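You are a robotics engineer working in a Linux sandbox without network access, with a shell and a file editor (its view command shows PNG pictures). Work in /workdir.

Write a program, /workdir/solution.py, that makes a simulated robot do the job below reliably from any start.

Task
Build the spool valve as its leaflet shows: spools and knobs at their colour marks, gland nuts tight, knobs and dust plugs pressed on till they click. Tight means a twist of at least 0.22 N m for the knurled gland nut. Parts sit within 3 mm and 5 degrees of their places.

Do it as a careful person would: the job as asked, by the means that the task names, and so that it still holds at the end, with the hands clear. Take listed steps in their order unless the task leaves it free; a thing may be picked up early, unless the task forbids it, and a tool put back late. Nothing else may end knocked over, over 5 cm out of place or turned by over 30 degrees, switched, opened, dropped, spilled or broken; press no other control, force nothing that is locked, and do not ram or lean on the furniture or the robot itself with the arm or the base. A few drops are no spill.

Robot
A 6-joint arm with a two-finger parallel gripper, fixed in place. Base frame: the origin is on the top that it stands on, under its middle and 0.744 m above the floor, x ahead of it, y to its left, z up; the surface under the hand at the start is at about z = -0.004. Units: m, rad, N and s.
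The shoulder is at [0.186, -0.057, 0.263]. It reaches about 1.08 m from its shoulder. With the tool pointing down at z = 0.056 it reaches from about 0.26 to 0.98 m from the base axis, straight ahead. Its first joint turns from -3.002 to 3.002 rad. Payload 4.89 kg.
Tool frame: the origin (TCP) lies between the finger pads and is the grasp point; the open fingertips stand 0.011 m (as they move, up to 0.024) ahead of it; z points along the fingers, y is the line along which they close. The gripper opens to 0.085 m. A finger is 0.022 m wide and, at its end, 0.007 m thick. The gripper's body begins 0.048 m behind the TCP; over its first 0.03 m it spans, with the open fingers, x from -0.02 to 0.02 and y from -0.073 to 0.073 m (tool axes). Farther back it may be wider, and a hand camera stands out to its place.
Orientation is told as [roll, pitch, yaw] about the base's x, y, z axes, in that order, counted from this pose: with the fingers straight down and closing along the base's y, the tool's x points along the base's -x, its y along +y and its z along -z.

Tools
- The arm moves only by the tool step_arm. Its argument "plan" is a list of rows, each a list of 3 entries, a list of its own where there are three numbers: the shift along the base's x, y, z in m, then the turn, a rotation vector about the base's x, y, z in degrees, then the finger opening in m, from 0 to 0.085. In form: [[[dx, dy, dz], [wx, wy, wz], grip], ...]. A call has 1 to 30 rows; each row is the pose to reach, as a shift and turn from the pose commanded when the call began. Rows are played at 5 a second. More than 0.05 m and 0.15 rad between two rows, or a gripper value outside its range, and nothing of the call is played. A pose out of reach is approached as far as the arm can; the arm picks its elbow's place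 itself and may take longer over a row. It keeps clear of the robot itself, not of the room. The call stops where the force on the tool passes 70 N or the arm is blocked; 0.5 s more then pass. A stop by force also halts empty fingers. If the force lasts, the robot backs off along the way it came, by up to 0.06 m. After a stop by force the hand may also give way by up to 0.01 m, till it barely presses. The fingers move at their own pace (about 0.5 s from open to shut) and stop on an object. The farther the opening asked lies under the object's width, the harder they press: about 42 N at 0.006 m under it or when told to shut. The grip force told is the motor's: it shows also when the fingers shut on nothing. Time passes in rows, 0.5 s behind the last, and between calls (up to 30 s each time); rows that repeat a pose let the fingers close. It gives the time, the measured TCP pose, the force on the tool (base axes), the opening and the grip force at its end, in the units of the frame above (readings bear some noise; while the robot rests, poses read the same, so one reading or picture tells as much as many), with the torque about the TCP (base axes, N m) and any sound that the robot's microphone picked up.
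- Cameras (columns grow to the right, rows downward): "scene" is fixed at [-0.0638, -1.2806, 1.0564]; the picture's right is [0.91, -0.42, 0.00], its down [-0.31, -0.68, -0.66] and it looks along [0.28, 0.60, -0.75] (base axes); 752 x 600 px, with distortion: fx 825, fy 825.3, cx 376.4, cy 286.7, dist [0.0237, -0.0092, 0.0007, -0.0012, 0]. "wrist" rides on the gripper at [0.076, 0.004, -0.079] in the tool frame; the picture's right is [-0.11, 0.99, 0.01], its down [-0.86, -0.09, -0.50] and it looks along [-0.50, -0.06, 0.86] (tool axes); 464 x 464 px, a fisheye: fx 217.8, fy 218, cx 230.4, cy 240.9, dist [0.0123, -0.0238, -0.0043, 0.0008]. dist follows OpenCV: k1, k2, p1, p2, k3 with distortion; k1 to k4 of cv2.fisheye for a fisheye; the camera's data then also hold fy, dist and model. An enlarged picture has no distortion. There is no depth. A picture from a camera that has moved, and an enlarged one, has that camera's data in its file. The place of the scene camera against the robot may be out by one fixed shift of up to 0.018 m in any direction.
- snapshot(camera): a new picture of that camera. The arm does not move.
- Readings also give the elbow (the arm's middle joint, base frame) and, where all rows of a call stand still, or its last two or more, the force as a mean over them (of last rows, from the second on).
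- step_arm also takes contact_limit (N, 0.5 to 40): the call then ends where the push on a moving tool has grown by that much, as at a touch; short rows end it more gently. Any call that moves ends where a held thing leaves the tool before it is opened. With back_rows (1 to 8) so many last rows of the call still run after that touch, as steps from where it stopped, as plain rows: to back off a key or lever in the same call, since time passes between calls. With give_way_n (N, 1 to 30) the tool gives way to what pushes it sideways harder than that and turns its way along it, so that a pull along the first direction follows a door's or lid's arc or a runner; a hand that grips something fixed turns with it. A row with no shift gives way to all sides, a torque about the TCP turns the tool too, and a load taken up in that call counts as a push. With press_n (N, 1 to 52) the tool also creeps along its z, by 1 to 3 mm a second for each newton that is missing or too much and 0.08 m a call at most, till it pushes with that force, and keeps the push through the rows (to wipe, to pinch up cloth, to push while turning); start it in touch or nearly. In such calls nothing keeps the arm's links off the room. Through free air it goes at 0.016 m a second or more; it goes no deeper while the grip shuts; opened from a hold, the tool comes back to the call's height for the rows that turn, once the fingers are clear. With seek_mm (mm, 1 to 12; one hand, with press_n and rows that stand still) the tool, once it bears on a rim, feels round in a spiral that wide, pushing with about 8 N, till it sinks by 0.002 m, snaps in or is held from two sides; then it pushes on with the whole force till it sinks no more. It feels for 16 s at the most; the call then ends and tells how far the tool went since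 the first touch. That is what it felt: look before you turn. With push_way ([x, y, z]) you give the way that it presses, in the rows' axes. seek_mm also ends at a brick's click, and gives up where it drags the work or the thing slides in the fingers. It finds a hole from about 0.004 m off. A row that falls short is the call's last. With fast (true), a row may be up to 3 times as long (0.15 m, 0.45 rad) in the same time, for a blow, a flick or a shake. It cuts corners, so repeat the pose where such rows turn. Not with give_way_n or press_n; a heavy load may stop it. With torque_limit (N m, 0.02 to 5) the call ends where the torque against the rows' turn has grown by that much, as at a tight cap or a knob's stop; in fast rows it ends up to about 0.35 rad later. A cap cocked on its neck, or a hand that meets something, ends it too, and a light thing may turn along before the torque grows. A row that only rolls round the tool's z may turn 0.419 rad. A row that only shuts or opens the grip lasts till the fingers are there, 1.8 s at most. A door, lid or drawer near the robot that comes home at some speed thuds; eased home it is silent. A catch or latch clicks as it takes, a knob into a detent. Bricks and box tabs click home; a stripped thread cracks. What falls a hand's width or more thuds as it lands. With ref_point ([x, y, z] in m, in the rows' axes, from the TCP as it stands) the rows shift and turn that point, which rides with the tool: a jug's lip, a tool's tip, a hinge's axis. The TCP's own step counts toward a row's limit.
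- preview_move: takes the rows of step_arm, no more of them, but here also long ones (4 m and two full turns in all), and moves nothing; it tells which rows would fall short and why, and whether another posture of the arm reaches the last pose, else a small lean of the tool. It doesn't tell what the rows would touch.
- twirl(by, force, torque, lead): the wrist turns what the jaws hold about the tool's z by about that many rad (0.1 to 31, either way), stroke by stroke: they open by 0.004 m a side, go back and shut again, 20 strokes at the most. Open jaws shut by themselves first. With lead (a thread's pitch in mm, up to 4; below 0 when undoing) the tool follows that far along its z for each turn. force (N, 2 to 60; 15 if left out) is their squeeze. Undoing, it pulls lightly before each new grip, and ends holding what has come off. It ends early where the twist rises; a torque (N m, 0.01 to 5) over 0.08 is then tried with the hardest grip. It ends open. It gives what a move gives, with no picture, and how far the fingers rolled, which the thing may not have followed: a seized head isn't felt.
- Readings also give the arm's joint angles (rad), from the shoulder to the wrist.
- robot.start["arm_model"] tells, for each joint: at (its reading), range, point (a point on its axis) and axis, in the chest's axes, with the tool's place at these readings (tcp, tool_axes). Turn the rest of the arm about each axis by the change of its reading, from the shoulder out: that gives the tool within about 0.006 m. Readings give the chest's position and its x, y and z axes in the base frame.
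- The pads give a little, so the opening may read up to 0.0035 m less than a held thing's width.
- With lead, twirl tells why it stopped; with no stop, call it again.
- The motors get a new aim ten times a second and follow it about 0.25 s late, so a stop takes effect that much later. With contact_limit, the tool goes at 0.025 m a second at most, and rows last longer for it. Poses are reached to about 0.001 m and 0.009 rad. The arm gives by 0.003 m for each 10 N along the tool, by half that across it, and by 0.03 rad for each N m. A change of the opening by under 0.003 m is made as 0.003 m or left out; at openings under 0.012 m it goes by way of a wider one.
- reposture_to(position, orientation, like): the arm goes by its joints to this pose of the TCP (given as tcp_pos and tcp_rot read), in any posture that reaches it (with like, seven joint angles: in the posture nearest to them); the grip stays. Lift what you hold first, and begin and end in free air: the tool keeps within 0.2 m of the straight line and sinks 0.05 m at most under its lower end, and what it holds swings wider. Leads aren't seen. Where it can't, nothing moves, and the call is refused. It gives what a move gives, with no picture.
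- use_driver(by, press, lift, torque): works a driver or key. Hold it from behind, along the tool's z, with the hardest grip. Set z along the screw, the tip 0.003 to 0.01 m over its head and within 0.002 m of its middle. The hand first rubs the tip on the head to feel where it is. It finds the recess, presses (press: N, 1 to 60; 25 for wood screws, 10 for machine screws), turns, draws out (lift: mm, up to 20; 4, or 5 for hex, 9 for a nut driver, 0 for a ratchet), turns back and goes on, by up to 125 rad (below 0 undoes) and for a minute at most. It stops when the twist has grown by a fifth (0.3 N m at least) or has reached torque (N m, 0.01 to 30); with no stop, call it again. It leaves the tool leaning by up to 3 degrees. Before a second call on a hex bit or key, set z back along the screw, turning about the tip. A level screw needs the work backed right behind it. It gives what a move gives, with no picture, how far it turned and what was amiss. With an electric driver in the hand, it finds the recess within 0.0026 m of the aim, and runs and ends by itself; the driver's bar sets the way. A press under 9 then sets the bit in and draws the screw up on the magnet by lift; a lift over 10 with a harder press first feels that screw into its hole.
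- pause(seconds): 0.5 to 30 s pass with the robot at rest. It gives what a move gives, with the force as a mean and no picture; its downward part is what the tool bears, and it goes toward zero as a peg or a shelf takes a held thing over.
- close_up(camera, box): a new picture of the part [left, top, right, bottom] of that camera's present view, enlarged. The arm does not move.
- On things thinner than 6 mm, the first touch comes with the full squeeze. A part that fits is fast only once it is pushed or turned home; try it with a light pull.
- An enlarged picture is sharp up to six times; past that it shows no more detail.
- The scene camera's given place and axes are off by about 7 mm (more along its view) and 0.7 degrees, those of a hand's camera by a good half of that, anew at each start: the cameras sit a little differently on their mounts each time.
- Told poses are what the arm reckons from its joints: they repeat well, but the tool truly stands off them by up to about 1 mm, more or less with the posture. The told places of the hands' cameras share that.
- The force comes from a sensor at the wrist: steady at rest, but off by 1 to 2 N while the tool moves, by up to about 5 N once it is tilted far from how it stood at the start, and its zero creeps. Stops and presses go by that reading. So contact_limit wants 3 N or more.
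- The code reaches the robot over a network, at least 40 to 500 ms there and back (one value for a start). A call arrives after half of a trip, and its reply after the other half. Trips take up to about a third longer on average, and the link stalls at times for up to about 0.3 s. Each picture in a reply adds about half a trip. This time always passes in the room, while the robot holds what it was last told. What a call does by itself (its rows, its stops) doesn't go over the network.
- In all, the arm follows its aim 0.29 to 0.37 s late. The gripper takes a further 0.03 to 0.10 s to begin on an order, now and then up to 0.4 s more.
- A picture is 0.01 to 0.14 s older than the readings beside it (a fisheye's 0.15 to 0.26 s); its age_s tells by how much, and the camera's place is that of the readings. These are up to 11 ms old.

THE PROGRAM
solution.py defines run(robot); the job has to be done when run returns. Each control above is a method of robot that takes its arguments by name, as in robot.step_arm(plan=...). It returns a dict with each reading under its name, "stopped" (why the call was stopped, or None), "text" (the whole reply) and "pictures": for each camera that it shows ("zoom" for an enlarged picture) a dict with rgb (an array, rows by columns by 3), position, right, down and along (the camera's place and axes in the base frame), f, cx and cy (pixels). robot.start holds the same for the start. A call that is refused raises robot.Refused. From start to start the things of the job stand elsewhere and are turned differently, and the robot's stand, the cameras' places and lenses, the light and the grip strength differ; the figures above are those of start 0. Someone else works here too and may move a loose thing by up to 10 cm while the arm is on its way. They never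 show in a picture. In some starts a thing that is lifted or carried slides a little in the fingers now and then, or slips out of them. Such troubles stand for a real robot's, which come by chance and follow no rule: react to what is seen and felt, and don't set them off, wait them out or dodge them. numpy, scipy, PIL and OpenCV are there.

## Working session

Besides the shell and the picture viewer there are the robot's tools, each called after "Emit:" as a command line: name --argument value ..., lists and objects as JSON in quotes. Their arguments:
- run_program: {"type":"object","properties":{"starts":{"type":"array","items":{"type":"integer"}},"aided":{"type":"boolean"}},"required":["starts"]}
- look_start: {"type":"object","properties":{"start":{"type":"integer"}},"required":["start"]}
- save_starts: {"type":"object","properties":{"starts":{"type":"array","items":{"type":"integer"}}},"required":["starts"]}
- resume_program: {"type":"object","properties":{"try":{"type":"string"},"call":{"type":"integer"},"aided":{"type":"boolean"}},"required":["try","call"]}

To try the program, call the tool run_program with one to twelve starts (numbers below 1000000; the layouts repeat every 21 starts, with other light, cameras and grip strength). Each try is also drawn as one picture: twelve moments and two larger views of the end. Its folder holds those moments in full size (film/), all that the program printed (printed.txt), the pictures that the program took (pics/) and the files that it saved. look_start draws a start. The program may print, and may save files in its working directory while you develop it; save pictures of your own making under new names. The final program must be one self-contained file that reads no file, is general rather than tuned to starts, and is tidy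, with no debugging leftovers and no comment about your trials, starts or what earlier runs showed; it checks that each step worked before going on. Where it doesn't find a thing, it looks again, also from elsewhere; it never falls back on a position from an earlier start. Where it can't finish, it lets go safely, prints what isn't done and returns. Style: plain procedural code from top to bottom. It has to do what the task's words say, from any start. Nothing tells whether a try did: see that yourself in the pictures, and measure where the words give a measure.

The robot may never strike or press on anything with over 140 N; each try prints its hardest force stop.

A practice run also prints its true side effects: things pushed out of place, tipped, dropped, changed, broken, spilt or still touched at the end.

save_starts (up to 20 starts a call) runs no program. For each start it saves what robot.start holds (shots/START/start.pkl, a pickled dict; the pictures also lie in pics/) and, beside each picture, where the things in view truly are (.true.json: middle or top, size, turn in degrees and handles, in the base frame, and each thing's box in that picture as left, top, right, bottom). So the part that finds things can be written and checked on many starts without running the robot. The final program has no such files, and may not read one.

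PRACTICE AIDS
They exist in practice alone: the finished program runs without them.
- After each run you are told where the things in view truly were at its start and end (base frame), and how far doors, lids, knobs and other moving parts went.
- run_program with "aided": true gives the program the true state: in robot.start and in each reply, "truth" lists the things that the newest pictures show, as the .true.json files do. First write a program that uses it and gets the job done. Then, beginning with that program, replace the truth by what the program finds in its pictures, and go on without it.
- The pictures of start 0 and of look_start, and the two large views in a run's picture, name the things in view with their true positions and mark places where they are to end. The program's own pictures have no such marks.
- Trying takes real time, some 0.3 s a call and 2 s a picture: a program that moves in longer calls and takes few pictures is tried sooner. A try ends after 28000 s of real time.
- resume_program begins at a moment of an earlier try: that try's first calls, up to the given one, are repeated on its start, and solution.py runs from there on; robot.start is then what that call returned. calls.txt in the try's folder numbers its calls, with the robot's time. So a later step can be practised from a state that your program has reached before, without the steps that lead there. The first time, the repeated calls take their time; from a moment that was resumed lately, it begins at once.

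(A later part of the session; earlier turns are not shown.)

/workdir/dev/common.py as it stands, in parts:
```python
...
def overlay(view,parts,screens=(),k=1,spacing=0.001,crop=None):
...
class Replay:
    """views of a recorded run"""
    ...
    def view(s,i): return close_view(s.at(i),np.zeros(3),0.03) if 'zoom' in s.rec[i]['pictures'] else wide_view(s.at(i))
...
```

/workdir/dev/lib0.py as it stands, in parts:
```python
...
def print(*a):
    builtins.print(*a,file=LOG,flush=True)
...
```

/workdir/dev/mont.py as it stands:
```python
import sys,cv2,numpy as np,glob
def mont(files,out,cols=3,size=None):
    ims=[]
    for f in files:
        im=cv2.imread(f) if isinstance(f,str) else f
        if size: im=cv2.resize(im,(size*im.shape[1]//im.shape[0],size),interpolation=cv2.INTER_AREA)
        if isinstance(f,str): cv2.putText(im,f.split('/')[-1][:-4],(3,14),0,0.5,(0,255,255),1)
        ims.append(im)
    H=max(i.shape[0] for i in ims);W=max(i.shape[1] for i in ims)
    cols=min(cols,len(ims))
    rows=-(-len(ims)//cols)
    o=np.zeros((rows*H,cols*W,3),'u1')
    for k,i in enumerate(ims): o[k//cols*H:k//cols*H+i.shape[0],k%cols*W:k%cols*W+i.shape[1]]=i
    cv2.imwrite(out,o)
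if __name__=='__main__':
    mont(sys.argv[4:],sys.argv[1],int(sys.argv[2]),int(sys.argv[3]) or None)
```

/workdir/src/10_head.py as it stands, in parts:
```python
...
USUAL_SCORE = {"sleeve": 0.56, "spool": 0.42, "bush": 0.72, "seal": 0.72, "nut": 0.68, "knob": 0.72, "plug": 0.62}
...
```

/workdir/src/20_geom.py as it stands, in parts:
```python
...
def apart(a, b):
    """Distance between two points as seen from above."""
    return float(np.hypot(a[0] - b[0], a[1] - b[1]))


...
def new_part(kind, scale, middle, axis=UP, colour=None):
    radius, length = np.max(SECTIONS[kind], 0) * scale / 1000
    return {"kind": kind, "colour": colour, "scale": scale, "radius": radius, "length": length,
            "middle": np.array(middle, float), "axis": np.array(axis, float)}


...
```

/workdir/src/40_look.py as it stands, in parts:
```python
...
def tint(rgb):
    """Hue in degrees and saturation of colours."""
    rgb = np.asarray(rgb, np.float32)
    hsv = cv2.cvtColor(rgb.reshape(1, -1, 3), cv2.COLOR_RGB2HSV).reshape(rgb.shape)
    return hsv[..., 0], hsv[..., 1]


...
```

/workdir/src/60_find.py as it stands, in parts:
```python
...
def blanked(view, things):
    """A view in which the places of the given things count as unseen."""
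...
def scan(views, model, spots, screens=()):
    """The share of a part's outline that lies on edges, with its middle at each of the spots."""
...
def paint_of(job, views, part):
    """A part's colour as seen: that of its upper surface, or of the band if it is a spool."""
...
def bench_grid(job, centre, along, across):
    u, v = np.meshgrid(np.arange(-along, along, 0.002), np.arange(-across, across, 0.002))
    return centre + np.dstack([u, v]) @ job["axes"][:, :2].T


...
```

```bash
cd /workdir && cat src/50_body.py dev/wrap.py dev/common.py dev/lg.py; ls runs; ls runs/013_start0 | head -30
```

```text
# ---------------------------------------------------------------- the valve body

def colour_patches(view, z):
    """Coloured patches of a mark's size on a grey face at height z: middle, hue, the grey round them."""
    rgb = cv2.GaussianBlur(view["rgb"].astype(np.float32), (0, 0), 0.7)
    light = rgb.min(2)
    pale = (light > np.percentile(light, 60)) & (rgb.max(2) < 250)
    white = np.median(rgb[pale] / light[pale, None], 0) if pale.any() else np.ones(3)
    count, labels, stats, _ = cv2.connectedComponentsWithStats(np.uint8(tint(rgb / white)[1] > 0.3), connectivity=4)
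    patches = []
    for k in 1 + np.flatnonzero(stats[1:, 4] > 20):
        x, y, w, h = stats[k, :4]
        if min(x, y) < 6 or x + w > rgb.shape[1] - 6 or y + h > rgb.shape[0] - 6:
            continue
        window = np.s_[y - 6:y + h + 6, x - 6:x + w + 6]
        mask, colours = labels[window] == k, rgb[window]
        points = on_plane(view, np.dstack(np.mgrid[window][::-1]), z)
        sides = np.sqrt(12 * np.abs(np.linalg.eigvalsh(np.cov(points[mask][:, :2].T))))[::-1] / MARK_SIZE
        if sides.min() < 0.7 or sides.max() > 1.45:
            continue
        beyond = distance_transform_edt(~mask)
        colour, grey = np.median(colours[mask], 0), np.median(colours[(beyond > 2) & (beyond < 5)], 0)
        share = (colours - grey) @ (colour - grey) / max(np.sum((colour - grey) ** 2), 1)
        area = np.clip(2 * share - 0.5, 0, 1) * (beyond < 3) * ((points - view["eye"]) @ view["axes"][:, 2]) ** 3
        if area.sum() > 0:
            patches.append({"middle": np.tensordot(area, points, 2) / area.sum(),
                            "hue": float(tint(colour / (grey + 1))[0]), "grey": grey})
    return patches


def find_marks(view, z):
    """The body's three colour marks, from left to right with the necks behind them; or None."""
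    best, found = 0.75, None
    for trio in itertools.permutations(colour_patches(view, z), 3):
        left, middle, right = (patch["middle"] for patch in trio)
        scale = apart(left, right) / (2 * MARK_PITCH)
        if not 0.8 < scale < 1.2 or apart(middle, (left + right) / 2) > 0.004:
            continue
        colours, mismatch = name_colours([patch["hue"] for patch in trio])
        row = np.linspace(left, right, 5) + np.cross(UP, unit(right - left)) * NECK_BACK * scale + UP * NECK_RISE
        spots = sample(view["rgb"], project(view, row[:, None] + [0.008 * level(angle) for angle in range(6)]))
        shade = np.median(spots[::2]) / (np.median(spots[1::2], (1, 2)).min() + 1)
        if mismatch < 40 and shade < best:
            best, found = shade, [dict(patch, colour=colour) for patch, colour in zip(trio, colours)]
    return found


def find_body(job):
    """The colour marks as the wrist camera sees them from high above."""
    scene, top = as_view(job["robot"].start["pictures"]["scene"]), job["table"] + BODY_HEIGHT
    marks = find_marks(scene, top)
    centre = on_plane(scene, scene["centre"], top)
    places = ([marks[1]["middle"]] if marks else []) + [centre] + [centre + 0.2 * level(angle) for angle in range(6)]
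    for place in places:
        heading = bearing(job["shoulder"] - place)
        travel(job, *camera_over(job, at_height(place, job["table"] + 0.4), heading), grip=0.085)
        marks = find_marks(as_view(close_picture(job, place, 0.16)), top) or find_marks(wide_view(job), top)
        if marks:
            return marks
        marks = find_marks(as_view(job["robot"].snapshot(camera="scene")["pictures"]["scene"]), top)
        if marks and len(places) < 11:
            places.insert(next(k for k, other in enumerate(places) if other is place) + 1, marks[1]["middle"])
    raise Trouble("the valve body was not found")


def fit_camera(sightings, marks):
    """The wrist camera's mounting error and the marks' places that explain all sightings best."""
    def misses(x):
        seen = [project(as_view(picture, x[:6]), x[6:].reshape(3, 3)) - pixels for picture, pixels in sightings]
        return np.r_[np.ravel(seen), x[:3] * 40, x[3:6] * 20]

    x = np.r_[np.zeros(6), np.ravel(marks)]
    for loss in ("soft_l1", "cauchy"):
        x = least_squares(misses, x, loss=loss, f_scale=0.6, x_scale=1e-3).x
    return x[:6], x[6:].reshape(3, 3), float(np.percentile(np.abs(misses(x)), 75))


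def on_body(job, along, back, up):
    return job["origin"] + job["axes"] @ [along, back, up] * job["scale"]


def measure_body(job):
    """Places the body and calibrates the wrist camera on its marks; a touch settles the height."""
    found = find_body(job)
    colours, marks = [mark["colour"] for mark in found], np.array([mark["middle"] for mark in found])
    sightings, greys, votes = [], [], 0
    home = bearing(job["shoulder"] - marks[1]) - 0.25
    for swing, aside, height in CALIBRATION_VIEWS:
        axes = tool_axes(home + swing)
        travel(job, marks[1] + axes @ [-0.03, aside, -height], axes, rest=4)
        picture = close_picture(job, marks[1], 0.095)
        view = as_view(picture)
        found = find_marks(view, marks[1, 2])
        for way in (1, -1):
            if found and [mark["colour"] for mark in found[::way]] == colours:
                sightings.append((picture, project(view, np.array([mark["middle"] for mark in found[::way]]))))
                greys += [mark["grey"] / mark["grey"].mean() for mark in found]
                votes += way
    job["error"], marks, miss = fit_camera(sightings, marks)
    if len(sightings) < 7 or miss > 1.5:
        raise Trouble("the wrist camera could not be calibrated on the colour marks")
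    if votes < 0:
        colours, marks = colours[::-1], marks[::-1]
    along = level(bearing(marks[2] - marks[0]))
    job["colours"] = colours
    job.update(origin=marks.mean(0), axes=np.stack([along, np.cross(UP, along), UP], 1), white=np.median(greys, 0),
               scale=apart(marks[0], marks[2]) / (2 * MARK_PITCH), front=bearing(along) - np.pi / 2)
    spot = on_body(job, 0, -0.01, 0) + UP * tip_reach(0)
    travel(job, spot + UP * 0.025, tool_axes(job["front"]), grip=0)
    if not feel_down(job, spot[2] - 0.02, 4, 0.0016):
        raise Trouble("the top of the body was not felt")
    excess = tool_pose(job)[0][2] - spot[2]
    job["origin"] = job["origin"] + UP * excess
    job["error"][:3] -= job["mount"][1][2] * excess
    job["table"] = on_body(job, 0, 0, -BODY_HEIGHT)[2]
    job["boxes"] = [new_box(on_body(job, 0, 0.0167, -BODY_HEIGHT / 2), job["axes"],
                            np.array([0.1, 0.0475, BODY_HEIGHT / 2]) * job["scale"])]
    for end, back in itertools.product((-0.108, 0.108), (-0.0118, 0.0452)):
        job["boxes"].append(new_box(on_body(job, end, back, 0.002 - BODY_HEIGHT), job["axes"], [0.008, 0.009, 0.002]))


def measure_seats(job):
    """Finds the mouths of the three necks and the two ports from close by."""
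    necks = [on_body(job, k * MARK_PITCH, NECK_BACK, NECK_RISE) for k in (-1, 0, 1)]
    mouths = [("neck", point) for point in necks] + [("port", on_body(job, *port)) for port in PORTS]
    axes, views = tool_axes(job["front"]), []
    for along, back in ((-0.033, 0.03), (-0.033, 0.09), (0.033, 0.09), (0.033, 0.03)):
        travel(job, on_body(job, along, back, 0.045), axes, grip=0.085, rest=4)
        views.append(close_view(job, on_body(job, along, 0.02, 0), 0.058))
    for kind, point in mouths:
        hole = new_part(kind, job["scale"], point)
        hole["middle"] = foot_of(hole)
        seen = refine(views, refine(views, hole, np.eye(3)[:2]), np.eye(3))
        dbg("SEAT", kind, (seen["middle"] - hole["middle"]) @ job["axes"] * 1000, seen["fit"])
        if seen["fit"] > 0.5 and np.linalg.norm(seen["middle"] - hole["middle"]) < 0.003:
            hole = seen
        job[kind + "s"].append(hole)
    job["fitted"] += job["necks"]


# ======== practice wrapper ========
import pickle as _pk, time as _tm, traceback as _tb, os as _os, sys as _sys
_LOG=open('log.txt','w')
_N=[0]
def _fmt(x):
    if isinstance(x,np.ndarray): return str(np.round(x.astype(float),4).tolist())
    if isinstance(x,(float,np.floating)): return '%.4g'%x
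    if isinstance(x,dict) and 'kind' in x: return '<%s %s %s ax%s %s>'%(x['kind'],x['colour'] or '',_fmt(x['middle']),np.round(x['axis'],3).tolist(),' '.join('%s=%s'%(k,_fmt(x[k])) for k in ('fit','score','hue','sat','paint') if k in x))
    if isinstance(x,(list,tuple)): return '['+', '.join(map(_fmt,x))+']'
    return str(x)
def dbg(*a):
    print('#%d'%_N[0],*map(_fmt,a),file=_LOG,flush=True)
class _Proxy:
    def __init__(s,robot): s._r=robot; s.Refused=robot.Refused; s.start=robot.start; s._rec=[s._strip(robot.start)]
    def _strip(s,r): return {k:({c:{a:b for a,b in p.items() if a!='rgb'} for c,p in v.items()} if k=='pictures' else v) for k,v in r.items()}
    def __getattr__(s,name):
        def f(**kw):
            t=_tm.time(); r=getattr(s._r,name)(**kw); _N[0]+=1
            s._rec.append(dict(s._strip(r),_call=name,_kw=kw))
            st=[x.name for x in _tb.extract_stack()[:-1]]; st=[x for x in st[st.index('run')+2:] if x not in('play','close_picture')]
            if 'tcp_pos' in r:
                skip=('clock','tcp_','ft_force','wrist_t','finger_gap','grasp_f','joint','elbow','chest','mean force')
                ex=[l.replace("the force on the tool changed by as much as was asked; the commanded pose now lies on the row's line, as far along as the tool got",'CONTACT') for l in r['text'].split('\n') if not l.startswith(skip)]
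                print('  %d'%_N[0],'/'.join(st[-3:]),{k:(len(v) if k=='plan' else v) for k,v in kw.items()},'t',r['clock'],r['tcp_pos'],r['tcp_rot'],'F',r.get('mean force',r['ft_force']),'Tz',r['wrist_torque'][2],'g',r['finger_gap'],r['grasp_force'],ex or '',file=_LOG,flush=True)
            else: print('  %d'%_N[0],'/'.join(st[-3:]),name,file=_LOG,flush=True)
            if 'truth' in r: _TRUTH[:]=r['truth']
            return r
        return f
_TRUTH=[];_JOB=[]
_run=run
_fit_part=fit_part
def fit_part(job,seat):
    k=next(i for i,x in enumerate(job['seats']) if x is seat)
    _pk.dump(({a:b for a,b in job.items() if a not in('robot',)},k),open('state_%d.pkl'%_N[0],'wb')); dbg('STEP',k,seat['name'])
    return _fit_part(job,seat)
def resumed(robot,path):
    job,k=_pk.load(open(path,'rb')); job['robot']=robot; job['now']=robot.start; _JOB.append(job); _N[0]=int(path.split('_')[-1][:-4])
    return job,k
def run(robot):
    p=_Proxy(robot); t=_tm.time(); c=_tm.process_time()
    try: _run(p)
    except BaseException:
        dbg(_tb.format_exc()); raise
    finally:
        dbg('real',_tm.time()-t,'cpu',_tm.process_time()-c); _pk.dump(p._rec,open('rec.pkl','wb'))
        if _JOB: _pk.dump({k:v for k,v in _JOB[0].items() if k!='robot'},open('job.pkl','wb'))
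import glob,sys,pickle,json,time
sys.path.insert(0,'/workdir/dev')
for f in sorted(glob.glob('/workdir/src/*.py')): exec(compile(open(f).read(),f,'exec'))
from mont import mont
np.set_printoptions(precision=4,suppress=True,linewidth=170)
def overlay(view,parts,screens=(),k=1,spacing=0.001,crop=None):
    im=cv2.resize(view['rgb'][...,::-1],None,fx=k,fy=k,interpolation=cv2.INTER_CUBIC).copy()
    for p in parts:
        _,px,_,w=drawn(view,p,spacing,screens)
        for q,ww in zip(px,w):
            x,y=np.round((q+0.5)*k-0.5).astype(int)
            if 0<=x<im.shape[1] and 0<=y<im.shape[0]: im[y,x]=(255,0,255) if ww>0.5 else (255,255,0)
    if crop:
        c=((project(view,parts[0]['middle'])+0.5)*k).astype(int)
        im=cv2.getRectSubPix(im,(crop+1,crop+1),(float(c[0]),float(c[1])))
    return im
def load(run):
    d=glob.glob(f'/workdir/runs/{run}')[0]
    rec=pickle.load(open(d+'/rec.pkl','rb'))
    files=sorted(glob.glob(d+'/pics/*.png'),key=lambda f:int(f.split('/')[-1].split('_')[0]))
    files=[f for f in files if not f.split('/')[-1].startswith('000_')]
    rec[0].setdefault('_file',d+'/pics/000_scene.png')
    todo=[r for r in rec[1:] if r['pictures'] and '_file' not in r]
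    for r,f in zip(todo,files[-len(todo):]): r['_file']=f
    return d,rec
def pic(d,rec,i):
    name,p=next(iter(rec[i]['pictures'].items()))
    return dict(p,rgb=cv2.imread(rec[i]['_file'])[...,::-1].copy())
def survey(k,run='009'):
    pics,job=pickle.load(open('/workdir/runs/%s_start%s/survey.pkl'%(run,k),'rb'))
    return [prepare(straighten(job,dict(p,gap=0.0),level(0))) for p in pics],job
_w=open('/workdir/dev/wrap.py').read(); exec(_w[_w.index('def _fmt'):_w.index('def dbg')])
def dbg(*a): print(*map(_fmt,a))
import re,ast
class Replay:
    """views of a recorded run"""
    def __init__(s,run):
        s.d,s.rec=load(run); s.job=pickle.load(open(s.d+'/job.pkl','rb')); s.log=open(s.d+'/log.txt').read().splitlines()
    def now(s,i):
        while 'tcp_pos' not in s.rec[i]: i-=1
        return s.rec[i]
    def at(s,i):
        class R:
            def close_up(_,**k): return {'pictures':{'zoom':pic(s.d,s.rec,i)}}
            def snapshot(_,**k): return {'pictures':{'wrist':pic(s.d,s.rec,i)}}
        return dict(s.job,robot=R(),now=s.now(i))
    def view(s,i): return close_view(s.at(i),np.zeros(3),0.03) if 'zoom' in s.rec[i]['pictures'] else wide_view(s.at(i))
    def lines(s,tag): return [(int(l.split()[0][1:]),l) for l in s.log if l.startswith('#') and l.split()[1:2]==[tag]]
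    def part(s,l):
        m=re.search(r'<(\w+) (\w*) (\[.*?\]) ax(\[.*?\])',l); return new_part(m[1],s.job['scale'],ast.literal_eval(m[3]),unit(ast.literal_eval(m[4])),m[2] or None)
    def holds(s):
        H=s.lines('HELD')
        for i,l in s.lines('HOLD'):
            p=s.part([x for j,x in H if j<i][-1]); p['middle'][1]=0; p['axis']=unit(p['axis']*[1,0,1]); yield i,p
import sys,re,glob
f=glob.glob(f'/workdir/runs/{sys.argv[1]}/log.txt')[0]
R=[tuple(map(int,a.split('-'))) for a in sys.argv[2:]]
for l in open(f):
    m=re.match(r'\s*#?(\d+)',l)
    if m and any(r[0]<=int(m[1])<=r[-1] for r in R):
        l=l.replace('fit_part/','').replace("'plan': ",'').replace("'contact_limit'",'cl').replace(', ',',')
        print(l.rstrip()[:330])
002_start0
003_start0
004_start0
005_start0
006_start0
007_start0
008_start1
008_start8
009_start0
009_start1
009_start2
009_start3
009_start4
009_start5
009_start6
009_start7
009_start8
009_start9
010_start28
010_start29
010_start5
010_start6
011_start0
011_start1
011_start3
011_start6
012_start3
013_start0
013_start1
013_start2
013_start4
013_start5
013_start6
013_start7
013_start8
013_start9
calls.txt
film
film.png
job.pkl
log.txt
pics
printed.txt
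rec.pkl
solution.py
state_104.pkl
state_78.pkl
state_91.pkl
```

```bash
cd /workdir && grep -E "FOUND|spare|TAKE|TROUBLE|STEP|LOCATE" runs/013_start0/log.txt | cut -c1-220 | head -60
```

```text
#78 FOUND <plug  [0.2603, -0.7379, 0.0056] ax[0.0, 0.0, 1.0] score=1.219>
#78 FOUND <plug  [0.2774, -0.5397, 0.0056] ax[0.0, 0.0, 1.0] score=1.209>
#78 FOUND <seal  [0.3861, -0.6609, 0.0003] ax[0.0, 0.0, 1.0] score=1.192>
#78 FOUND <nut  [0.3739, -0.8687, 0.006] ax[0.0, 0.0, 1.0] score=1.163>
#78 FOUND <knob yellow [0.2549, -0.6982, 0.0096] ax[0.0, 0.0, 1.0] score=1.162>
#78 FOUND <seal  [0.4928, -0.4771, 0.0003] ax[0.0, 0.0, 1.0] score=1.155>
#78 FOUND <bush  [0.2275, -0.2389, 0.0012] ax[0.0, 0.0, 1.0] score=1.147>
#78 FOUND <bush  [0.451, -0.575, 0.0012] ax[0.0, 0.0, 1.0] score=1.135>
#78 FOUND <bush  [0.3647, -0.2713, 0.0012] ax[0.0, 0.0, 1.0] score=1.128>
#78 FOUND <spool red [0.4583, -0.2853, 0.0516] ax[0.0, 0.0, 1.0] score=1.111>
#78 FOUND <spool yellow [0.4383, -0.3332, 0.0516] ax[0.0, 0.0, 1.0] score=1.101>
#78 FOUND <seal  [0.542, -0.6997, 0.0003] ax[0.0, 0.0, 1.0] score=1.088>
#78 FOUND <knob red [0.3068, -0.485, 0.0096] ax[0.0, 0.0, 1.0] score=1.034>
#78 FOUND <spool green [0.4781, -0.2354, 0.0516] ax[0.0, 0.0, 1.0] score=0.9811>
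#78 FOUND <nut  [0.2795, -0.8447, 0.006] ax[0.0, 0.0, 1.0] score=0.9737>
#78 FOUND <nut  [0.3432, -0.6987, 0.006] ax[0.0, 0.0, 1.0] score=0.9713>
#78 FOUND <sleeve  [0.2172, -0.3301, 0.021] ax[0.0, 0.0, 1.0] score=0.9365>
#78 FOUND <knob green [0.2441, -0.5024, 0.0096] ax[0.0, 0.0, 1.0] score=0.8898>
#78 FOUND <sleeve  [0.3023, -0.1983, 0.021] ax[0.0, 0.0, 1.0] score=0.8696>
#78   spare <spool yellow [0.4121, -0.4017, 0.0516] ax[0.0, 0.0, 1.0] score=0.7094>
#78   spare <spool green [0.4129, -0.4117, 0.0516] ax[0.0, 0.0, 1.0] score=0.6861>
#78   spare <spool yellow [0.6155, -0.4565, 0.0516] ax[0.0, 0.0, 1.0] score=0.6031>
#78 FOUND <sleeve  [0.4056, -0.5367, 0.0085] ax[1.0, 0.0, 0.0] score=0.8065>
#78   spare <sleeve  [0.4027, -0.5029, 0.0085] ax[1.0, 0.0, 0.0] score=0.7689>
#78   spare <sleeve  [0.4006, -0.479, 0.0085] ax[1.0, 0.0, 0.0] score=0.7113>
#78   spare <sleeve  [0.4698, -0.2562, 0.0085] ax[-0.866, 0.5, 0.0] score=0.6958>
#78   spare <sleeve  [0.4319, -0.3518, 0.0085] ax[-0.866, 0.5, 0.0] score=0.6163>
#78 STEP 0 sleeve at red
#78 TAKE sleeve at red <sleeve  [0.3023, -0.1983, 0.021] ax[0.0, 0.0, 1.0] score=0.8696> 10.26 [0.0, 0.0] 0.04107 None
#80 LOCATE <sleeve  [0.302, -0.198, 0.021] ax[0.0, 0.0, 1.0] fit=0.8335 score=0.6417> moved [-0.2986, 0.3367, 0.0] [167.4812, 0.0315]
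#91 STEP 1 sleeve at yellow
#91 TAKE sleeve at yellow <sleeve  [0.2172, -0.3301, 0.021] ax[0.0, 0.0, 1.0] score=0.9365> 10.19 [10.0, 0.0] 0.04107 None
#93 LOCATE <sleeve  [0.217, -0.3289, 0.021] ax[0.0, 0.0, 1.0] fit=0.8229 score=0.7246> moved [-0.1896, 1.1685, 0.0] [178.3001, 0.0341]
#104 STEP 2 sleeve at green
```

```bash
cd /workdir && cat > dev/t20.py <<'E'
exec(open('/workdir/dev/common.py').read())
R=Replay('013_start0')
idx=[i for i,r in enumerate(R.rec) if r.get('_call')=='snapshot' and 'wrist' in r['pictures']]
print(idx)
views=[R.view(i) for i in idx]
job=R.job
print(job['origin'],job['axes'],job['scale'],job['table'])
p=new_part('sleeve',job['scale'],[0.197,-0.388,0.021])
ims=[]
for v in views:
    if apart(v['eye'],p['middle'])<0.3:
        ims.append(overlay(v,[p],k=2,crop=250,spacing=0.003))
cv2.imwrite('/workdir/v/a.png',mont(ims,5))
g=bench_grid(job,p['middle'],0.02,0.02)
beside = [blanked(view, job["boxes"][:1]) for view in views]
s=scan(beside,p,g.reshape(-1,3)); print(s.max()/USUAL_SCORE['sleeve'],g.reshape(-1,3)[s.argmax()])
p['middle']=g.reshape(-1,3)[s.argmax()]
print(paint_of(job,beside,p),tint(paint_of(job,beside,p)))
E
cat dev/mont.py; python3 dev/t20.py
```

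```text
import sys,cv2,numpy as np,glob
def mont(files,out,cols=3,size=None):
    ims=[]
    for f in files:
        im=cv2.imread(f) if isinstance(f,str) else f
        if size: im=cv2.resize(im,(size*im.shape[1]//im.shape[0],size),interpolation=cv2.INTER_AREA)
        if isinstance(f,str): cv2.putText(im,f.split('/')[-1][:-4],(3,14),0,0.5,(0,255,255),1)
        ims.append(im)
    H=max(i.shape[0] for i in ims);W=max(i.shape[1] for i in ims)
    cols=min(cols,len(ims))
    rows=-(-len(ims)//cols)
    o=np.zeros((rows*H,cols*W,3),'u1')
    for k,i in enumerate(ims): o[k//cols*H:k//cols*H+i.shape[0],k%cols*W:k%cols*W+i.shape[1]]=i
    cv2.imwrite(out,o)
if __name__=='__main__':
    mont(sys.argv[4:],sys.argv[1],int(sys.argv[2]),int(sys.argv[3]) or None)
[40, 42, 44, 46, 48, 50, 52, 54, 56, 58, 60, 62, 64, 66, 68, 70, 72, 74, 76, 78]
[ 0.3584 -0.4781  0.0558] [[ 0.0856  0.9963  0.    ]
 [-0.9963  0.0856  0.    ]
 [ 0.     -0.      1.    ]] 1.010891891055099 -0.004061580705761264Traceback (most recent call last):
  File "/workdir/dev/t20.py", line 13, in <module>
    cv2.imwrite('/workdir/v/a.png',mont(ims,5))
                                   ~~~~^^^^^^^
  File "/workdir/dev/mont.py", line 14, in mont
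    cv2.imwrite(out,o)
    ~~~~~~~~~~~^^^^^^^
cv2.error: OpenCV(4.12.0) :-1: error: (-5:Bad argument) in function 'imwrite'
> Overload resolution failed:
>  - Expected 'filename' to be a str or path-like object
>  - Expected 'filename' to be a str or path-like object
```

```bash
cd /workdir && sed -i "s#cv2.imwrite('/workdir/v/a.png',mont(ims,5))#mont(ims,'/workdir/v/a.png',5)#" dev/t20.py && python3 dev/t20.py
```

```text
[40, 42, 44, 46, 48, 50, 52, 54, 56, 58, 60, 62, 64, 66, 68, 70, 72, 74, 76, 78]
[ 0.3584 -0.4781  0.0558] [[ 0.0856  0.9963  0.    ]
 [-0.9963  0.0856  0.    ]
 [ 0.     -0.      1.    ]] 1.010891891055099 -0.004061580705761264
0.5527922353347425 [ 0.197 -0.388  0.021]
[123.5149 131.5571 128.832 ] (array(159.6691, dtype=float32), array(0.0611, dtype=float32))
```

View /workdir/v/a.png

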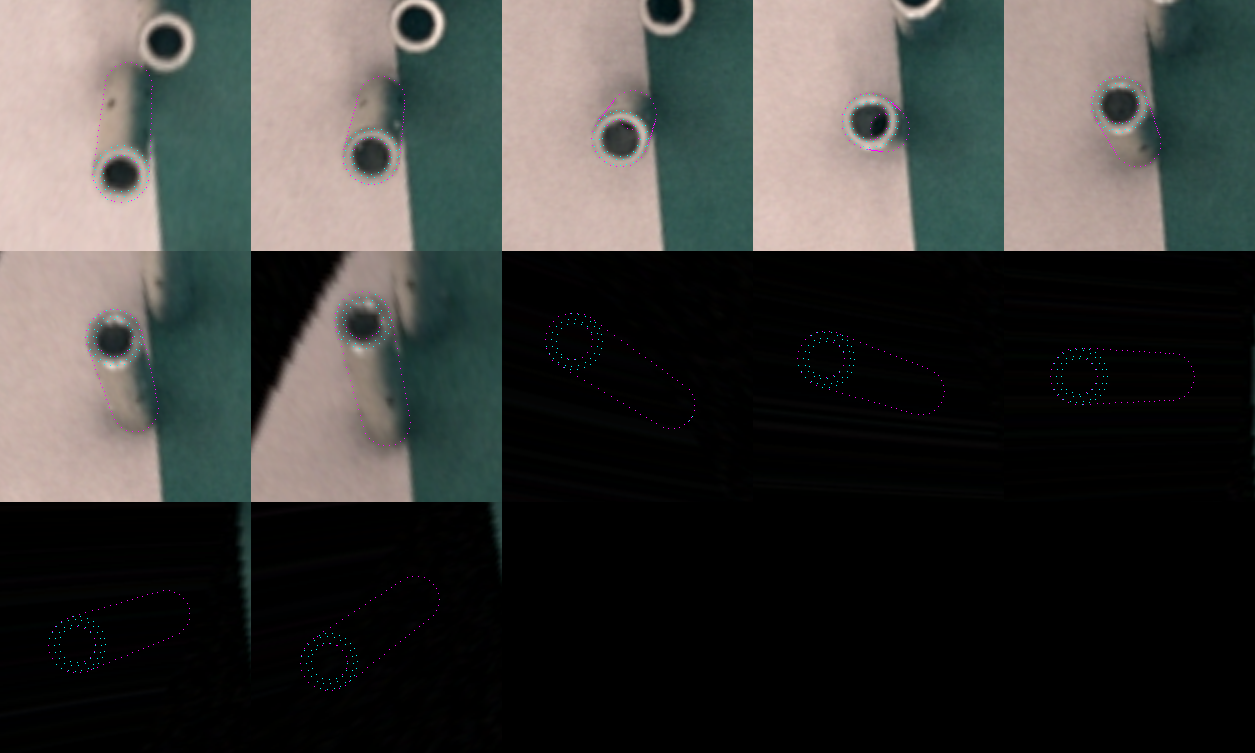

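```bash
cd /workdir && for s in 1 2 4 5 6 7 8 9; do echo == $s; grep -E "TROUBLE|HELP|TRUTH|real" runs/013_start$s/log.txt | cut -c1-260; grep -c "snap" runs/013_start$s/log.txt; done
```

```text
== 1
#215 TROUBLE stopped in row 6: the held thing left the tool; the commanded pose is now the measured one 0 []
#224 TRUTH []
#267 HELP nut at red 0.0008271 False
#291 HELP nut at yellow 0.001049 False
#313 HELP nut at green 0.001048 False
#347 HELP knob at yellow 0.0005408 False
#355 real 1049 cpu 77.82
26
== 2
#255 HELP nut at red 0.0002549 False
#277 HELP nut at yellow -0.0001809 False
#300 HELP nut at green 0.0003018 False
#319 HELP knob at red -0.0005602 False
#355 HELP knob at green 0.0001308 False
#362 HELP knob at green -0.0005798 False
#399 HELP plug in port T 0.001223 False
#407 real 1218 cpu 55.09
25
== 4
#233 TROUBLE None 0.0347 []
#242 TRUTH []
#272 HELP nut at red 0.0004801 False
#294 HELP nut at yellow 0.0003166 False
#317 HELP nut at green 0.0003934 False
#350 HELP knob at yellow -5.131e-05 False
#371 HELP knob at green 0.0003883 False
#407 real 1202 cpu 56.42
29
== 5
#306 HELP knob at red 0.0002401 False
#327 HELP knob at yellow 0.0005308 False
#348 HELP knob at green 0.0001291 False
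#385 real 1089 cpu 60.36
25
== 6
#254 HELP nut at red 0.0009148 False
#277 HELP nut at yellow 0.001348 False
#302 HELP nut at green 0.001021 False
#350 HELP knob at green 0.0002668 False
#387 real 1162 cpu 60.2
25
== 7
#110 TROUBLE stopped in row 5: the held thing left the tool; the commanded pose is now the measured one 0 []
#119 TRUTH [[steel sleeve, [0.412, -0.108, 0.003], 90]]
#124 TROUBLE None 0.0408 []
#132 TRUTH [[steel sleeve, [0.412, -0.108, 0.003], 90]]
#133 real 377 cpu 56.51
28
== 8
#229 TROUBLE None 0.034 []
#238 TRUTH []
#333 TROUBLE stopped in row 10: the held thing left the tool; the commanded pose is now the measured one 0 [heard: thud]
#342 TRUTH [[yellow knob, [0.636, -0.414, 0.004], 90]]
#344 TROUBLE None 0.0408 [heard: thud]
#352 TRUTH [[yellow knob, [0.636, -0.414, 0.004], 90]]
#354 TROUBLE None 0.0408 [heard: thud]
#362 TRUTH [[yellow knob, [0.636, -0.414, 0.004], 90]]
#365 TROUBLE None 0.0416 [heard: thud]
#374 TRUTH [[yellow knob, [0.636, -0.414, 0.004], 90]]
#511 real 1585 cpu 373.5
109
== 9
#358 HELP plug in port T 0.001394 False
#366 real 1151 cpu 57.06
25
```

```bash
cd /workdir && grep -n "STEP 2 " runs/013_start7/log.txt; awk '/STEP 2 /,0' runs/013_start7/log.txt | sed 's/fit_part\///; s/, /,/g' | cut -c1-250 | head -60
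```

```text
147:#104 STEP 2 sleeve at green
#104 STEP 2 sleeve at green
#104 TAKE sleeve at green <sleeve  [0.4211,-0.0591,0.0154] ax[0.0,0.0,1.0] score=0.9942> 7.894 [-10.0,0.0] 0.04087 None
  105 fetch/approach/travel {'plan': 9} t 240.7 [0.4205,-0.0589,0.0745] [-0.002,-0.002,0.606] F [-0.48,-0.08,0.26] Tz 0.01 g 0.0408 0.0 
  106 approach/locate/close_view close_up
#106 LOCATE <sleeve  [0.4198,-0.0582,0.0154] ax[0.0,0.0,1.0] fit=0.9073 score=0.6492> moved [-1.3191,0.8677,0.0] [174.0373,0.0598]
  107 fetch/approach/move {'plan': 2} t 242.7 [0.4195,-0.0585,0.0703] [-0.002,-0.002,0.606] F [-0.2,0.2,-0.2] Tz 0.02 g 0.0408 0.0 
  108 fetch/take/feel_down {'plan': 5,'contact_limit': 5} t 244.9 [0.4199,-0.0586,0.0483] [-0.002,-0.002,0.606] F [-0.1,0.0,0.6] Tz 0.01 g 0.0408 0.1 
  109 fetch/take/set_grip {'plan': 3} t 246.9 [0.4195,-0.0587,0.0482] [0.002,0.007,0.607] F [-2.58,-0.03,0.54] Tz 0.03 g 0.0244 37.1 
#109 HELD <sleeve  [-0.0007,0.0002,0.0328] ax[0.007,0.002,-1.0] fit=0.9073 score=0.6492>
  110 fit_part/travel {'plan': 14} t 249.0 [0.4519,-0.0685,0.1343] [-0.003,0.003,0.642] F [-0.7,0.3,-0.1] Tz 0.0 g 0.0 22.3 ['stopped in row 5: the held thing left the tool; the commanded pose is now the measured one']
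#110 TROUBLE stopped in row 5: the held thing left the tool; the commanded pose is now the measured one 0 []
  111 fit_part/recover {'seconds': 3} t 252.9 [0.4518,-0.0685,0.1343] [-0.003,0.003,0.642] F [-0.76,0.34,-0.12] Tz 0.01 g 0.0 22.2 
  112 look_round/views_from/travel {'plan': 7} t 255.3 [0.423,-0.0103,0.1601] [0.002,0.0,0.782] F [-0.5,0.19,0.03] Tz -0.01 g 0.0 22.0 
  113 look_round/views_from/wide_view snapshot
  114 look_round/views_from/travel {'plan': 9} t 258.8 [0.5075,-0.0957,0.1607] [0.002,0.0,0.78] F [-0.07,-0.08,0.07] Tz 0.0 g 0.0 22.3 
  115 look_round/views_from/wide_view snapshot
  116 look_round/views_from/travel {'plan': 8} t 262.2 [0.5858,-0.0179,0.16] [-0.004,0.0,0.782] F [-0.11,-0.19,0.21] Tz 0.0 g 0.0 22.7 
  117 look_round/views_from/wide_view snapshot
  118 look_round/views_from/travel {'plan': 8} t 265.6 [0.5015,0.0671,0.1598] [-0.004,0.0,0.78] F [-0.37,0.15,-0.02] Tz 0.0 g 0.0 22.3 
  119 look_round/views_from/wide_view snapshot
#119 FOUND <bush  [0.4629,-0.1421,-0.0041] ax[0.0,0.0,1.0] score=1.108>
#119 FOUND <bush  [0.3347,-0.0242,-0.0041] ax[0.0,0.0,1.0] score=1.062>
#119 FOUND <knob green [0.3697,-0.0993,0.0042] ax[0.0,0.0,1.0] score=0.7668>
#119 FOUND <sleeve  [0.4121,-0.1079,0.0031] ax[0.259,0.966,0.0] score=1.029>
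#119   spare <sleeve  [0.6257,-0.1131,0.0031] ax[-0.707,0.707,0.0] score=1.009>
#119   spare <sleeve  [0.5802,-0.1638,0.0031] ax[0.259,0.966,0.0] score=0.6636>
#119   spare <sleeve  [0.4876,0.0063,0.0031] ax[0.707,0.707,0.0] score=0.6446>
#119   spare <sleeve  [0.5876,-0.0945,0.0031] ax[0.707,0.707,0.0] score=0.613>
#119   spare <sleeve  [0.6073,-0.1144,0.0031] ax[0.707,0.707,0.0] score=0.6114>
#119   spare <sleeve  [0.5692,-0.0761,0.0031] ax[0.707,0.707,0.0] score=0.6045>
#119 TRUTH [[steel sleeve,[0.412,-0.108,0.003],90]]
#119 TAKE sleeve at green <sleeve  [0.4121,-0.1079,0.0031] ax[0.259,0.966,0.0] score=1.029> 5.719 [30.241,0.0] 0.04087 [5.236,[0.6039,0.0236,0.0154],0]
  120 fetch/approach/travel {'plan': 12} t 279.6 [0.4163,-0.0914,0.0729] [-0.002,0.003,1.307] F [0.2,0.23,0.38] Tz 0.01 g 0.0408 0.0 
  121 approach/locate/close_view close_up
#121 LOCATE <sleeve  [0.4123,-0.1078,0.0031] ax[0.172,0.985,0.0] fit=0.8794 score=0.6323> moved [0.1863,0.0894,0.0] [81.4359,0.011]
  122 fetch/approach/move {'plan': 2} t 281.7 [0.4156,-0.0911,0.0694] [0.002,-0.005,1.398] F [-0.6,0.2,0.4] Tz 0.0 g 0.0408 0.1 
  123 fetch/take/feel_down {'plan': 11,'contact_limit': 5} t 285.2 [0.4151,-0.0918,0.0219] [0.002,-0.005,1.394] F [-1.3,-2.8,-1.0] Tz -0.13 g 0.0404 0.0 ['stopped in row 11: CONTACT']
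  124 take/rise/move {'plan': 4} t 287.1 [0.4151,-0.0901,0.0696] [0.002,-0.003,1.398] F [-0.4,0.2,0.3] Tz -0.01 g 0.0408 0.1 
#124 TROUBLE None 0.0408 []
  125 look_round/views_from/travel {'plan': 10} t 290.3 [0.3844,-0.0491,0.1611] [-0.004,0.002,0.787] F [-0.76,-0.15,-0.11] Tz -0.01 g 0.0 24.2 
  126 look_round/views_from/wide_view snapshot
  127 look_round/views_from/travel {'plan': 8} t 293.6 [0.4683,-0.1347,0.1603] [-0.004,0.002,0.787] F [-0.22,-0.1,0.2] Tz 0.0 g 0.0 23.8 
  128 look_round/views_from/wide_view snapshot
  129 look_round/views_from/travel {'plan': 8} t 297.0 [0.5465,-0.0571,0.1604] [-0.004,0.002,0.787] F [-0.25,-0.16,0.53] Tz 0.0 g 0.0 23.7 
  130 look_round/views_from/wide_view snapshot
  131 look_round/views_from/travel {'plan': 8} t 300.3 [0.462,0.0278,0.1603] [0.005,0.003,0.778] F [-0.16,0.25,0.09] Tz 0.01 g 0.0 23.9 
  132 look_round/views_from/wide_view snapshot
#132 FOUND <bush  [0.4631,-0.142,-0.0041] ax[0.0,0.0,1.0] score=1.137>
#132 FOUND <bush  [0.3335,-0.0227,-0.0041] ax[0.0,0.0,1.0] score=1.084>
#132 FOUND <knob green [0.3685,-0.0978,0.0042] ax[0.0,0.0,1.0] score=0.7968>
#132 FOUND <sleeve  [0.5592,-0.1481,0.0031] ax[0.707,0.707,0.0] score=1.143>
#132   spare <sleeve  [0.5226,-0.1111,0.0031] ax[0.707,0.707,0.0] score=1.051>
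#132   spare <sleeve  [0.6344,-0.1045,0.0031] ax[-0.707,0.707,0.0] score=1.017>
#132   spare <sleeve  [0.4705,-0.0586,0.0031] ax[0.707,0.707,0.0] score=1.005>
#132   spare <sleeve  [0.4916,-0.0799,0.0031] ax[0.707,0.707,0.0] score=0.9919>
#132   spare <sleeve  [0.4123,-0.1078,0.0031] ax[0.259,0.966,0.0] score=0.9715>
#132   spare <sleeve  [0.4352,-0.0401,0.0031] ax[-0.707,0.707,0.0] score=0.677>
#132   spare <sleeve  [0.6102,-0.1285,0.0031] ax[-0.866,0.5,0.0] score=0.6567>
#132   spare <sleeve  [0.623,-0.1158,0.0031] ax[-0.866,0.5,0.0] score=0.6491>
#132 TRUTH [[steel sleeve,[0.412,-0.108,0.003],90]]
```

```bash
cd /workdir && python3 dev/lg.py 013_start2 244-262 314-326 350-370 394-407 | cut -c1-400 | sed 's/fetch\///; s/finish\///'
```

```text
  244 travel {1} t 529.7 [0.3332,-0.4736,0.1416] [-0.002,0.005,0.483] F [0.3,-0.5,-1.2] Tz -0.01 g 0.0408 39.9
  245 insert/check_hold/close_view close_up
#245 HOLD nut [-0.32,0.37,0.0] [-0.12,0.4,-0.22] [-0.12,0.4,-0.22] lean [-0.2,-0.2] fit 0.8602 0.8516 0.8506
  246 insert/move {2} t 531.8 [0.3333,-0.4736,0.1337] [-0.002,0.005,0.483] F [-0.4,0.1,-1.3] Tz -0.02 g 0.0408 40.0
  247 insert/feel_down {16,cl: 9} t 536.0 [0.3337,-0.4735,0.0869] [-0.002,0.004,0.483] F [0.8,1.6,2.4] Tz -0.02 g 0.0408 39.7
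#247 INSERT nut at red foot over inside/home -4.837 4.824 off [-0.62,0.4] [0.8,1.6,2.4]
  248 let_go/set_grip {3} t 537.7 [0.3335,-0.4733,0.0858] [-0.002,0.004,0.483] F [0.14,0.22,0.14] Tz 0.0 g 0.0504 0.1
  249 let_go/rise/move {3} t 539.3 [0.3331,-0.4737,0.1252] [-0.002,0.004,0.483] F [0.7,-0.1,-0.3] Tz -0.02 g 0.0504 0.1
  250 tighten/move {6} t 541.5 [0.3332,-0.4742,0.0869] [0.002,-0.002,-0.044] F [0.3,0.4,0.0] Tz -0.01 g 0.05 0.0
  251 tighten {'by': 31,'force': 15,'torque': 0.32,'lead': 1.5} t 609.5 [0.3335,-0.4735,0.0825] [0.005,0.002,2.406] F [0.27,0.01,-0.03] Tz -0.02 g 0.0608 0.1 ['fingers rolled: 19.548','strokes: 7']
  252 tighten/rise/move {3} t 611.1 [0.3335,-0.4733,0.1271] [0.005,0.004,2.406] F [0.4,-0.2,-0.6] Tz -0.03 g 0.0608 0.2
  253 height_over_home/travel {20} t 616.1 [0.3336,-0.4734,0.1375] [0.006,0.0,-1.451] F [0.4,-0.4,-0.4] Tz -0.03 g 0.05 0.1
  254 height_over_home/travel {16} t 620.3 [0.3335,-0.4737,0.1271] [0.0,0.0,-0.045] F [0.5,0.2,0.26] Tz -0.01 g 0.05 0.1
  255 height_over_home/close_view close_up
#255 SEATED nut at red [-0.19,-0.0,0.25] 0.8697 0.6366 [200.8885,0.4417] True
#255 HELP nut at red 0.0002549 False
  256 tighten/move {4} t 622.9 [0.3334,-0.4734,0.082] [0.002,0.0,-0.045] F [1.0,0.2,0.0] Tz -0.01 g 0.05 0.1
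  257 tighten {'by': 31,'force': 15,'torque': 0.32,'lead': 1.5} t 636.2 [0.3334,-0.4734,0.0823] [-0.002,0.0,-0.48] F [0.42,-0.23,-0.55] Tz -0.01 g 0.0608 0.0 ['fingers rolled: 0.314','strokes: 2','stopped: the twist at the wrist rose to the torque asked for']
  258 tighten/rise/move {3} t 637.7 [0.3332,-0.4733,0.1272] [-0.004,0.0,-0.48] F [0.8,0.1,-0.2] Tz -0.03 g 0.0608 0.1
  259 height_over_home/travel {10} t 640.7 [0.3332,-0.4735,0.1269] [-0.002,0.0,-0.043] F [-0.03,-0.28,0.06] Tz -0.01 g 0.05 0.0
  260 height_over_home/close_view close_up
#260 SEATED nut at red [-0.22,-0.0,0.15] 0.8659 0.6369 [199.5465,0.4256] True
#260 STEP 13 nut at yellow
#260 TAKE nut at yellow <nut  [0.1795,-0.723,0.0017] ax[0.0,0.0,1.0] score=1.057> 10.26 [0.0,0.0] 0.0567 None
  261 approach/travel {15} t 645.8 [0.1797,-0.7231,0.0716] [-0.002,0.0,-0.043] F [0.37,-0.13,0.39] Tz -0.01 g 0.0568 0.0
  262 approach/locate/close_view close_up
#262 LOCATE <nut  [0.18,-0.7236,0.0017] ax[0.0,0.0,1.0] fit=0.919 score=0.7069> moved [0.5092,-0.5992,0.0] [201.5797,0.332]
  314 insert/feel_down {8,cl: 9} t 920.4 [0.3331,-0.4742,0.121] [0.0,0.0,-0.04] F [0.3,0.3,-0.1] Tz -0.02 g 0.0252 39.5
#314 INSERT knob at red foot over inside/home -7.797 -0.08874 off [-0.0,-0.41] [0.3,0.3,-0.1]
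  315 feel_down {11,cl: 26} t 923.6 [0.3337,-0.4748,0.1201] [-0.002,-0.002,-0.04] F [-0.3,5.1,24.6] Tz -0.02 g 0.0252 40.1
  316 let_go/set_grip {3} t 926.2 [0.3337,-0.4745,0.1205] [0.0,0.0,-0.04] F [0.04,0.29,-0.24] Tz -0.01 g 0.0344 0.1
  317 let_go/rise/move {3} t 927.8 [0.3336,-0.4744,0.1499] [0.0,0.0,-0.04] F [0.6,0.3,-0.3] Tz -0.03 g 0.0344 0.1
  318 height_over_home/travel {7} t 930.4 [0.3331,-0.4738,0.1472] [0.0,0.0,-0.04] F [0.82,0.51,-0.27] Tz -0.02 g 0.0504 0.0
  319 height_over_home/close_view close_up
#319 SEATED knob at red [0.1,0.0,-0.56] 0.8594 0.6397 [354.4364,0.6309] True
#319 HELP knob at red -0.0005602 False
  320 push_down/move {1} t 932.1 [0.3331,-0.4738,0.1501] [0.0,0.0,-0.04] F [0.4,0.3,-0.4] Tz -0.03 g 0.0508 0.0
  321 push_down/set_grip {3} t 934.1 [0.3331,-0.4738,0.15] [0.0,0.0,-0.04] F [0.29,0.41,-0.55] Tz -0.03 g 0.0 32.7
  322 push_down/feel_down {4,cl: 5} t 936.1 [0.3331,-0.4743,0.1427] [0.0,0.0,-0.04] F [0.1,0.4,0.9] Tz -0.02 g 0.0 29.6 ['stopped in row 4: CONTACT']
  323 push_down/feel_down {15,cl: 36} t 940.1 [0.3335,-0.4746,0.1411] [-0.004,0.0,-0.04] F [-0.3,6.5,31.6] Tz -0.01 g 0.0 30.0 ['heard: snap']
  324 push_down/rise/move {3} t 941.7 [0.333,-0.4732,0.1586] [0.0,0.0,-0.04] F [0.4,0.0,-0.5] Tz -0.03 g 0.0 31.6
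  325 height_over_home/travel {7} t 944.5 [0.3331,-0.4738,0.1466] [0.0,0.0,-0.05] F [0.17,0.17,0.22] Tz -0.01 g 0.05 0.2
  326 height_over_home/close_view close_up
#326 SEATED knob at red [0.06,-0.0,-1.43] 0.893 0.6562 [354.4453,0.6349] True
#326 STEP 16 knob at yellow
#326 TAKE knob at yellow <knob yellow [0.1544,-0.796,0.0053] ax[0.0,0.0,1.0] score=1.026> 10.26 [0.0,0.0] 0.0417 None
  350 insert/feel_down {8,cl: 9} t 997.8 [0.3276,-0.6074,0.1216] [-0.002,0.0,-0.044] F [-0.3,0.4,1.3] Tz -0.01 g 0.0252 39.7
#350 INSERT knob at green foot over inside/home -7.536 0.1728 off [0.12,-0.11] [-0.3,0.4,1.3]
  351 feel_down {12,cl: 26} t 1001.2 [0.3278,-0.6079,0.1213] [-0.003,-0.002,-0.044] F [-0.4,5.2,24.5] Tz -0.01 g 0.0252 39.8
  352 let_go/set_grip {3} t 1003.8 [0.3277,-0.6077,0.1217] [-0.002,-0.002,-0.044] F [0.23,0.45,0.29] Tz -0.01 g 0.0344 0.2
  353 let_go/rise/move {3} t 1005.3 [0.3276,-0.6072,0.1498] [-0.002,-0.002,-0.044] F [0.2,0.3,-0.4] Tz -0.03 g 0.0344 0.0
  354 height_over_home/travel {7} t 1007.9 [0.3277,-0.6075,0.1476] [-0.002,-0.002,-0.044] F [0.06,-0.15,-0.57] Tz -0.02 g 0.0504 0.1
  355 height_over_home/close_view close_up
#355 SEATED knob at green [0.08,-0.0,0.13] 0.9273 0.5761 [146.3991,0.698] True
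#355 HELP knob at green 0.0001308 False
  356 push_down/move {1} t 1009.7 [0.327,-0.6068,0.1505] [0.003,0.005,-0.044] F [0.4,0.4,0.0] Tz -0.03 g 0.0504 0.1
  357 push_down/set_grip {3} t 1011.7 [0.327,-0.6067,0.1505] [0.005,0.005,-0.044] F [0.49,0.57,-0.04] Tz -0.04 g 0.0 32.4
  358 push_down/feel_down {4,cl: 5} t 1013.4 [0.3277,-0.6071,0.1429] [0.005,0.005,-0.044] F [-0.7,0.6,3.4] Tz -0.02 g 0.0 30.0
  359 push_down/feel_down {15,cl: 36} t 1017.4 [0.3277,-0.6078,0.1421] [0.0,0.005,-0.044] F [-2.6,6.2,35.2] Tz -0.02 g 0.0 30.3
  360 push_down/rise/move {3} t 1019.0 [0.3276,-0.6064,0.1564] [0.005,0.005,-0.043] F [-0.1,0.5,-0.2] Tz -0.03 g 0.0 32.5
  361 height_over_home/travel {7} t 1021.8 [0.327,-0.6069,0.1482] [-0.002,-0.002,-0.044] F [0.36,0.09,0.1] Tz -0.02 g 0.05 0.2
  362 height_over_home/close_view close_up
#362 SEATED knob at green [-0.11,-0.0,-0.58] 0.8916 0.5724 [145.0582,0.6967] True
#362 HELP knob at green -0.0005798 False
  363 push_down/move {1} t 1023.5 [0.3278,-0.6075,0.1502] [-0.002,-0.002,-0.044] F [0.4,0.7,-0.6] Tz -0.02 g 0.05 0.0
  364 push_down/set_grip {3} t 1025.5 [0.3278,-0.6075,0.1501] [-0.002,-0.002,-0.044] F [0.63,0.57,-0.6] Tz -0.02 g 0.0 32.3
  365 push_down/feel_down {4,cl: 5} t 1027.3 [0.3276,-0.608,0.1426] [-0.004,-0.002,-0.044] F [-0.4,0.6,3.6] Tz -0.02 g 0.0 30.2
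  366 push_down {12,'press_n': 52} t 1030.7 [0.3277,-0.6091,0.1413] [-0.009,-0.003,-0.044] F [-1.44,8.07,43.35] Tz 0.0 g 0.0 29.9 ['heard: snap']
  367 push_down/rise/move {2} t 1032.0 [0.3278,-0.6069,0.1419] [-0.002,-0.002,-0.044] F [0.2,0.3,-0.2] Tz -0.02 g 0.0 32.1
  368 push_down/rise/move {3} t 1033.6 [0.3277,-0.6071,0.1728] [-0.002,-0.002,-0.044] F [0.3,-0.1,-1.1] Tz -0.04 g 0.0 32.3
  369 height_over_home/travel {7} t 1036.4 [0.3275,-0.6065,0.1475] [-0.002,-0.002,-0.044] F [0.2,0.46,-0.26] Tz -0.01 g 0.0496 0.0
  370 height_over_home/close_view close_up
#370 SEATED knob at green [-0.17,-0.0,-1.93] 0.8896 0.6001 [146.3065,0.6978] True
#370 STEP 18 plug in port P
#370 TAKE plug in port P <plug  [0.1922,-0.5194,0.0013] ax[0.0,0.0,1.0] score=0.9633> 10.26 [0.0,0.0] 0.03553 None
  394 insert/feel_down {6,cl: 9} t 1087.4 [0.2799,-0.5719,0.0838] [0.0,0.171,-0.045] F [0.0,1.0,-0.7] Tz -0.03 g 0.0192 39.7 ['stopped in row 6: CONTACT']
#394 INSERT plug in port T foot over inside/home -0.7131 5.454 off [-0.24,0.46] [0,1,-0.7]
  395 feel_down {17,cl: 26} t 1091.6 [0.2801,-0.572,0.0792] [-0.002,0.171,-0.045] F [0.4,0.5,1.5] Tz -0.03 g 0.0192 39.7 ['stopped in row 17: CONTACT']
  396 let_go/set_grip {3} t 1093.4 [0.2802,-0.5719,0.078] [-0.002,0.171,-0.045] F [0.5,0.1,0.1] Tz -0.04 g 0.0292 0.0
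  397 let_go/rise/move {3} t 1094.9 [0.2795,-0.5717,0.1186] [-0.002,0.171,-0.045] F [0.0,0.2,-0.1] Tz -0.04 g 0.0292 0.0
  398 height_over_home/travel {8} t 1097.7 [0.2796,-0.5719,0.1168] [0.003,0.005,-0.044] F [0.08,0.54,-0.55] Tz -0.02 g 0.05 0.0
  399 height_over_home/close_view close_up
#399 SEATED plug in port T [0.18,0.0,1.22] 0.8536 0.617 [213.866,0.7501] True
#399 HELP plug in port T 0.001223 False
  400 push_down/move {1} t 1099.5 [0.2796,-0.5719,0.1167] [0.003,0.005,-0.044] F [-0.1,0.6,-0.8] Tz -0.02 g 0.05 0.1
  401 push_down/set_grip {3} t 1101.4 [0.2796,-0.5719,0.1167] [0.003,0.005,-0.044] F [-0.11,0.58,-0.63] Tz -0.02 g 0.0 32.5
  402 push_down/feel_down {11,cl: 5} t 1104.7 [0.2796,-0.572,0.0894] [0.003,0.005,-0.044] F [0.2,0.3,0.5] Tz -0.03 g 0.0 30.1 ['stopped in row 11: CONTACT']
  403 push_down/feel_down {16,cl: 36} t 1108.9 [0.2794,-0.5722,0.0879] [0.002,0.007,-0.043] F [-3.9,9.4,33.3] Tz -0.03 g 0.0 30.1 ['heard: snap']
  404 push_down/rise/move {2} t 1110.3 [0.2796,-0.5718,0.1006] [0.002,0.005,-0.044] F [0.5,1.0,-0.8] Tz -0.04 g 0.0 32.0
  405 height_over_home/travel {7} t 1112.7 [0.2798,-0.5719,0.1167] [-0.003,-0.002,-0.044] F [0.27,0.38,-0.94] Tz -0.04 g 0.0504 0.0
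  406 height_over_home/close_view close_up
#406 SEATED plug in port T [-0.35,0.0,0.19] 0.8817 0.574 [214.0576,0.7457] True
  407 rise/move {7} t 1115.6 [0.2801,-0.5715,0.2165] [-0.003,-0.002,-0.044] F [0.1,0.3,-0.6] Tz -0.03 g 0.0504 0.0
#407 real 1218 cpu 55.09
```

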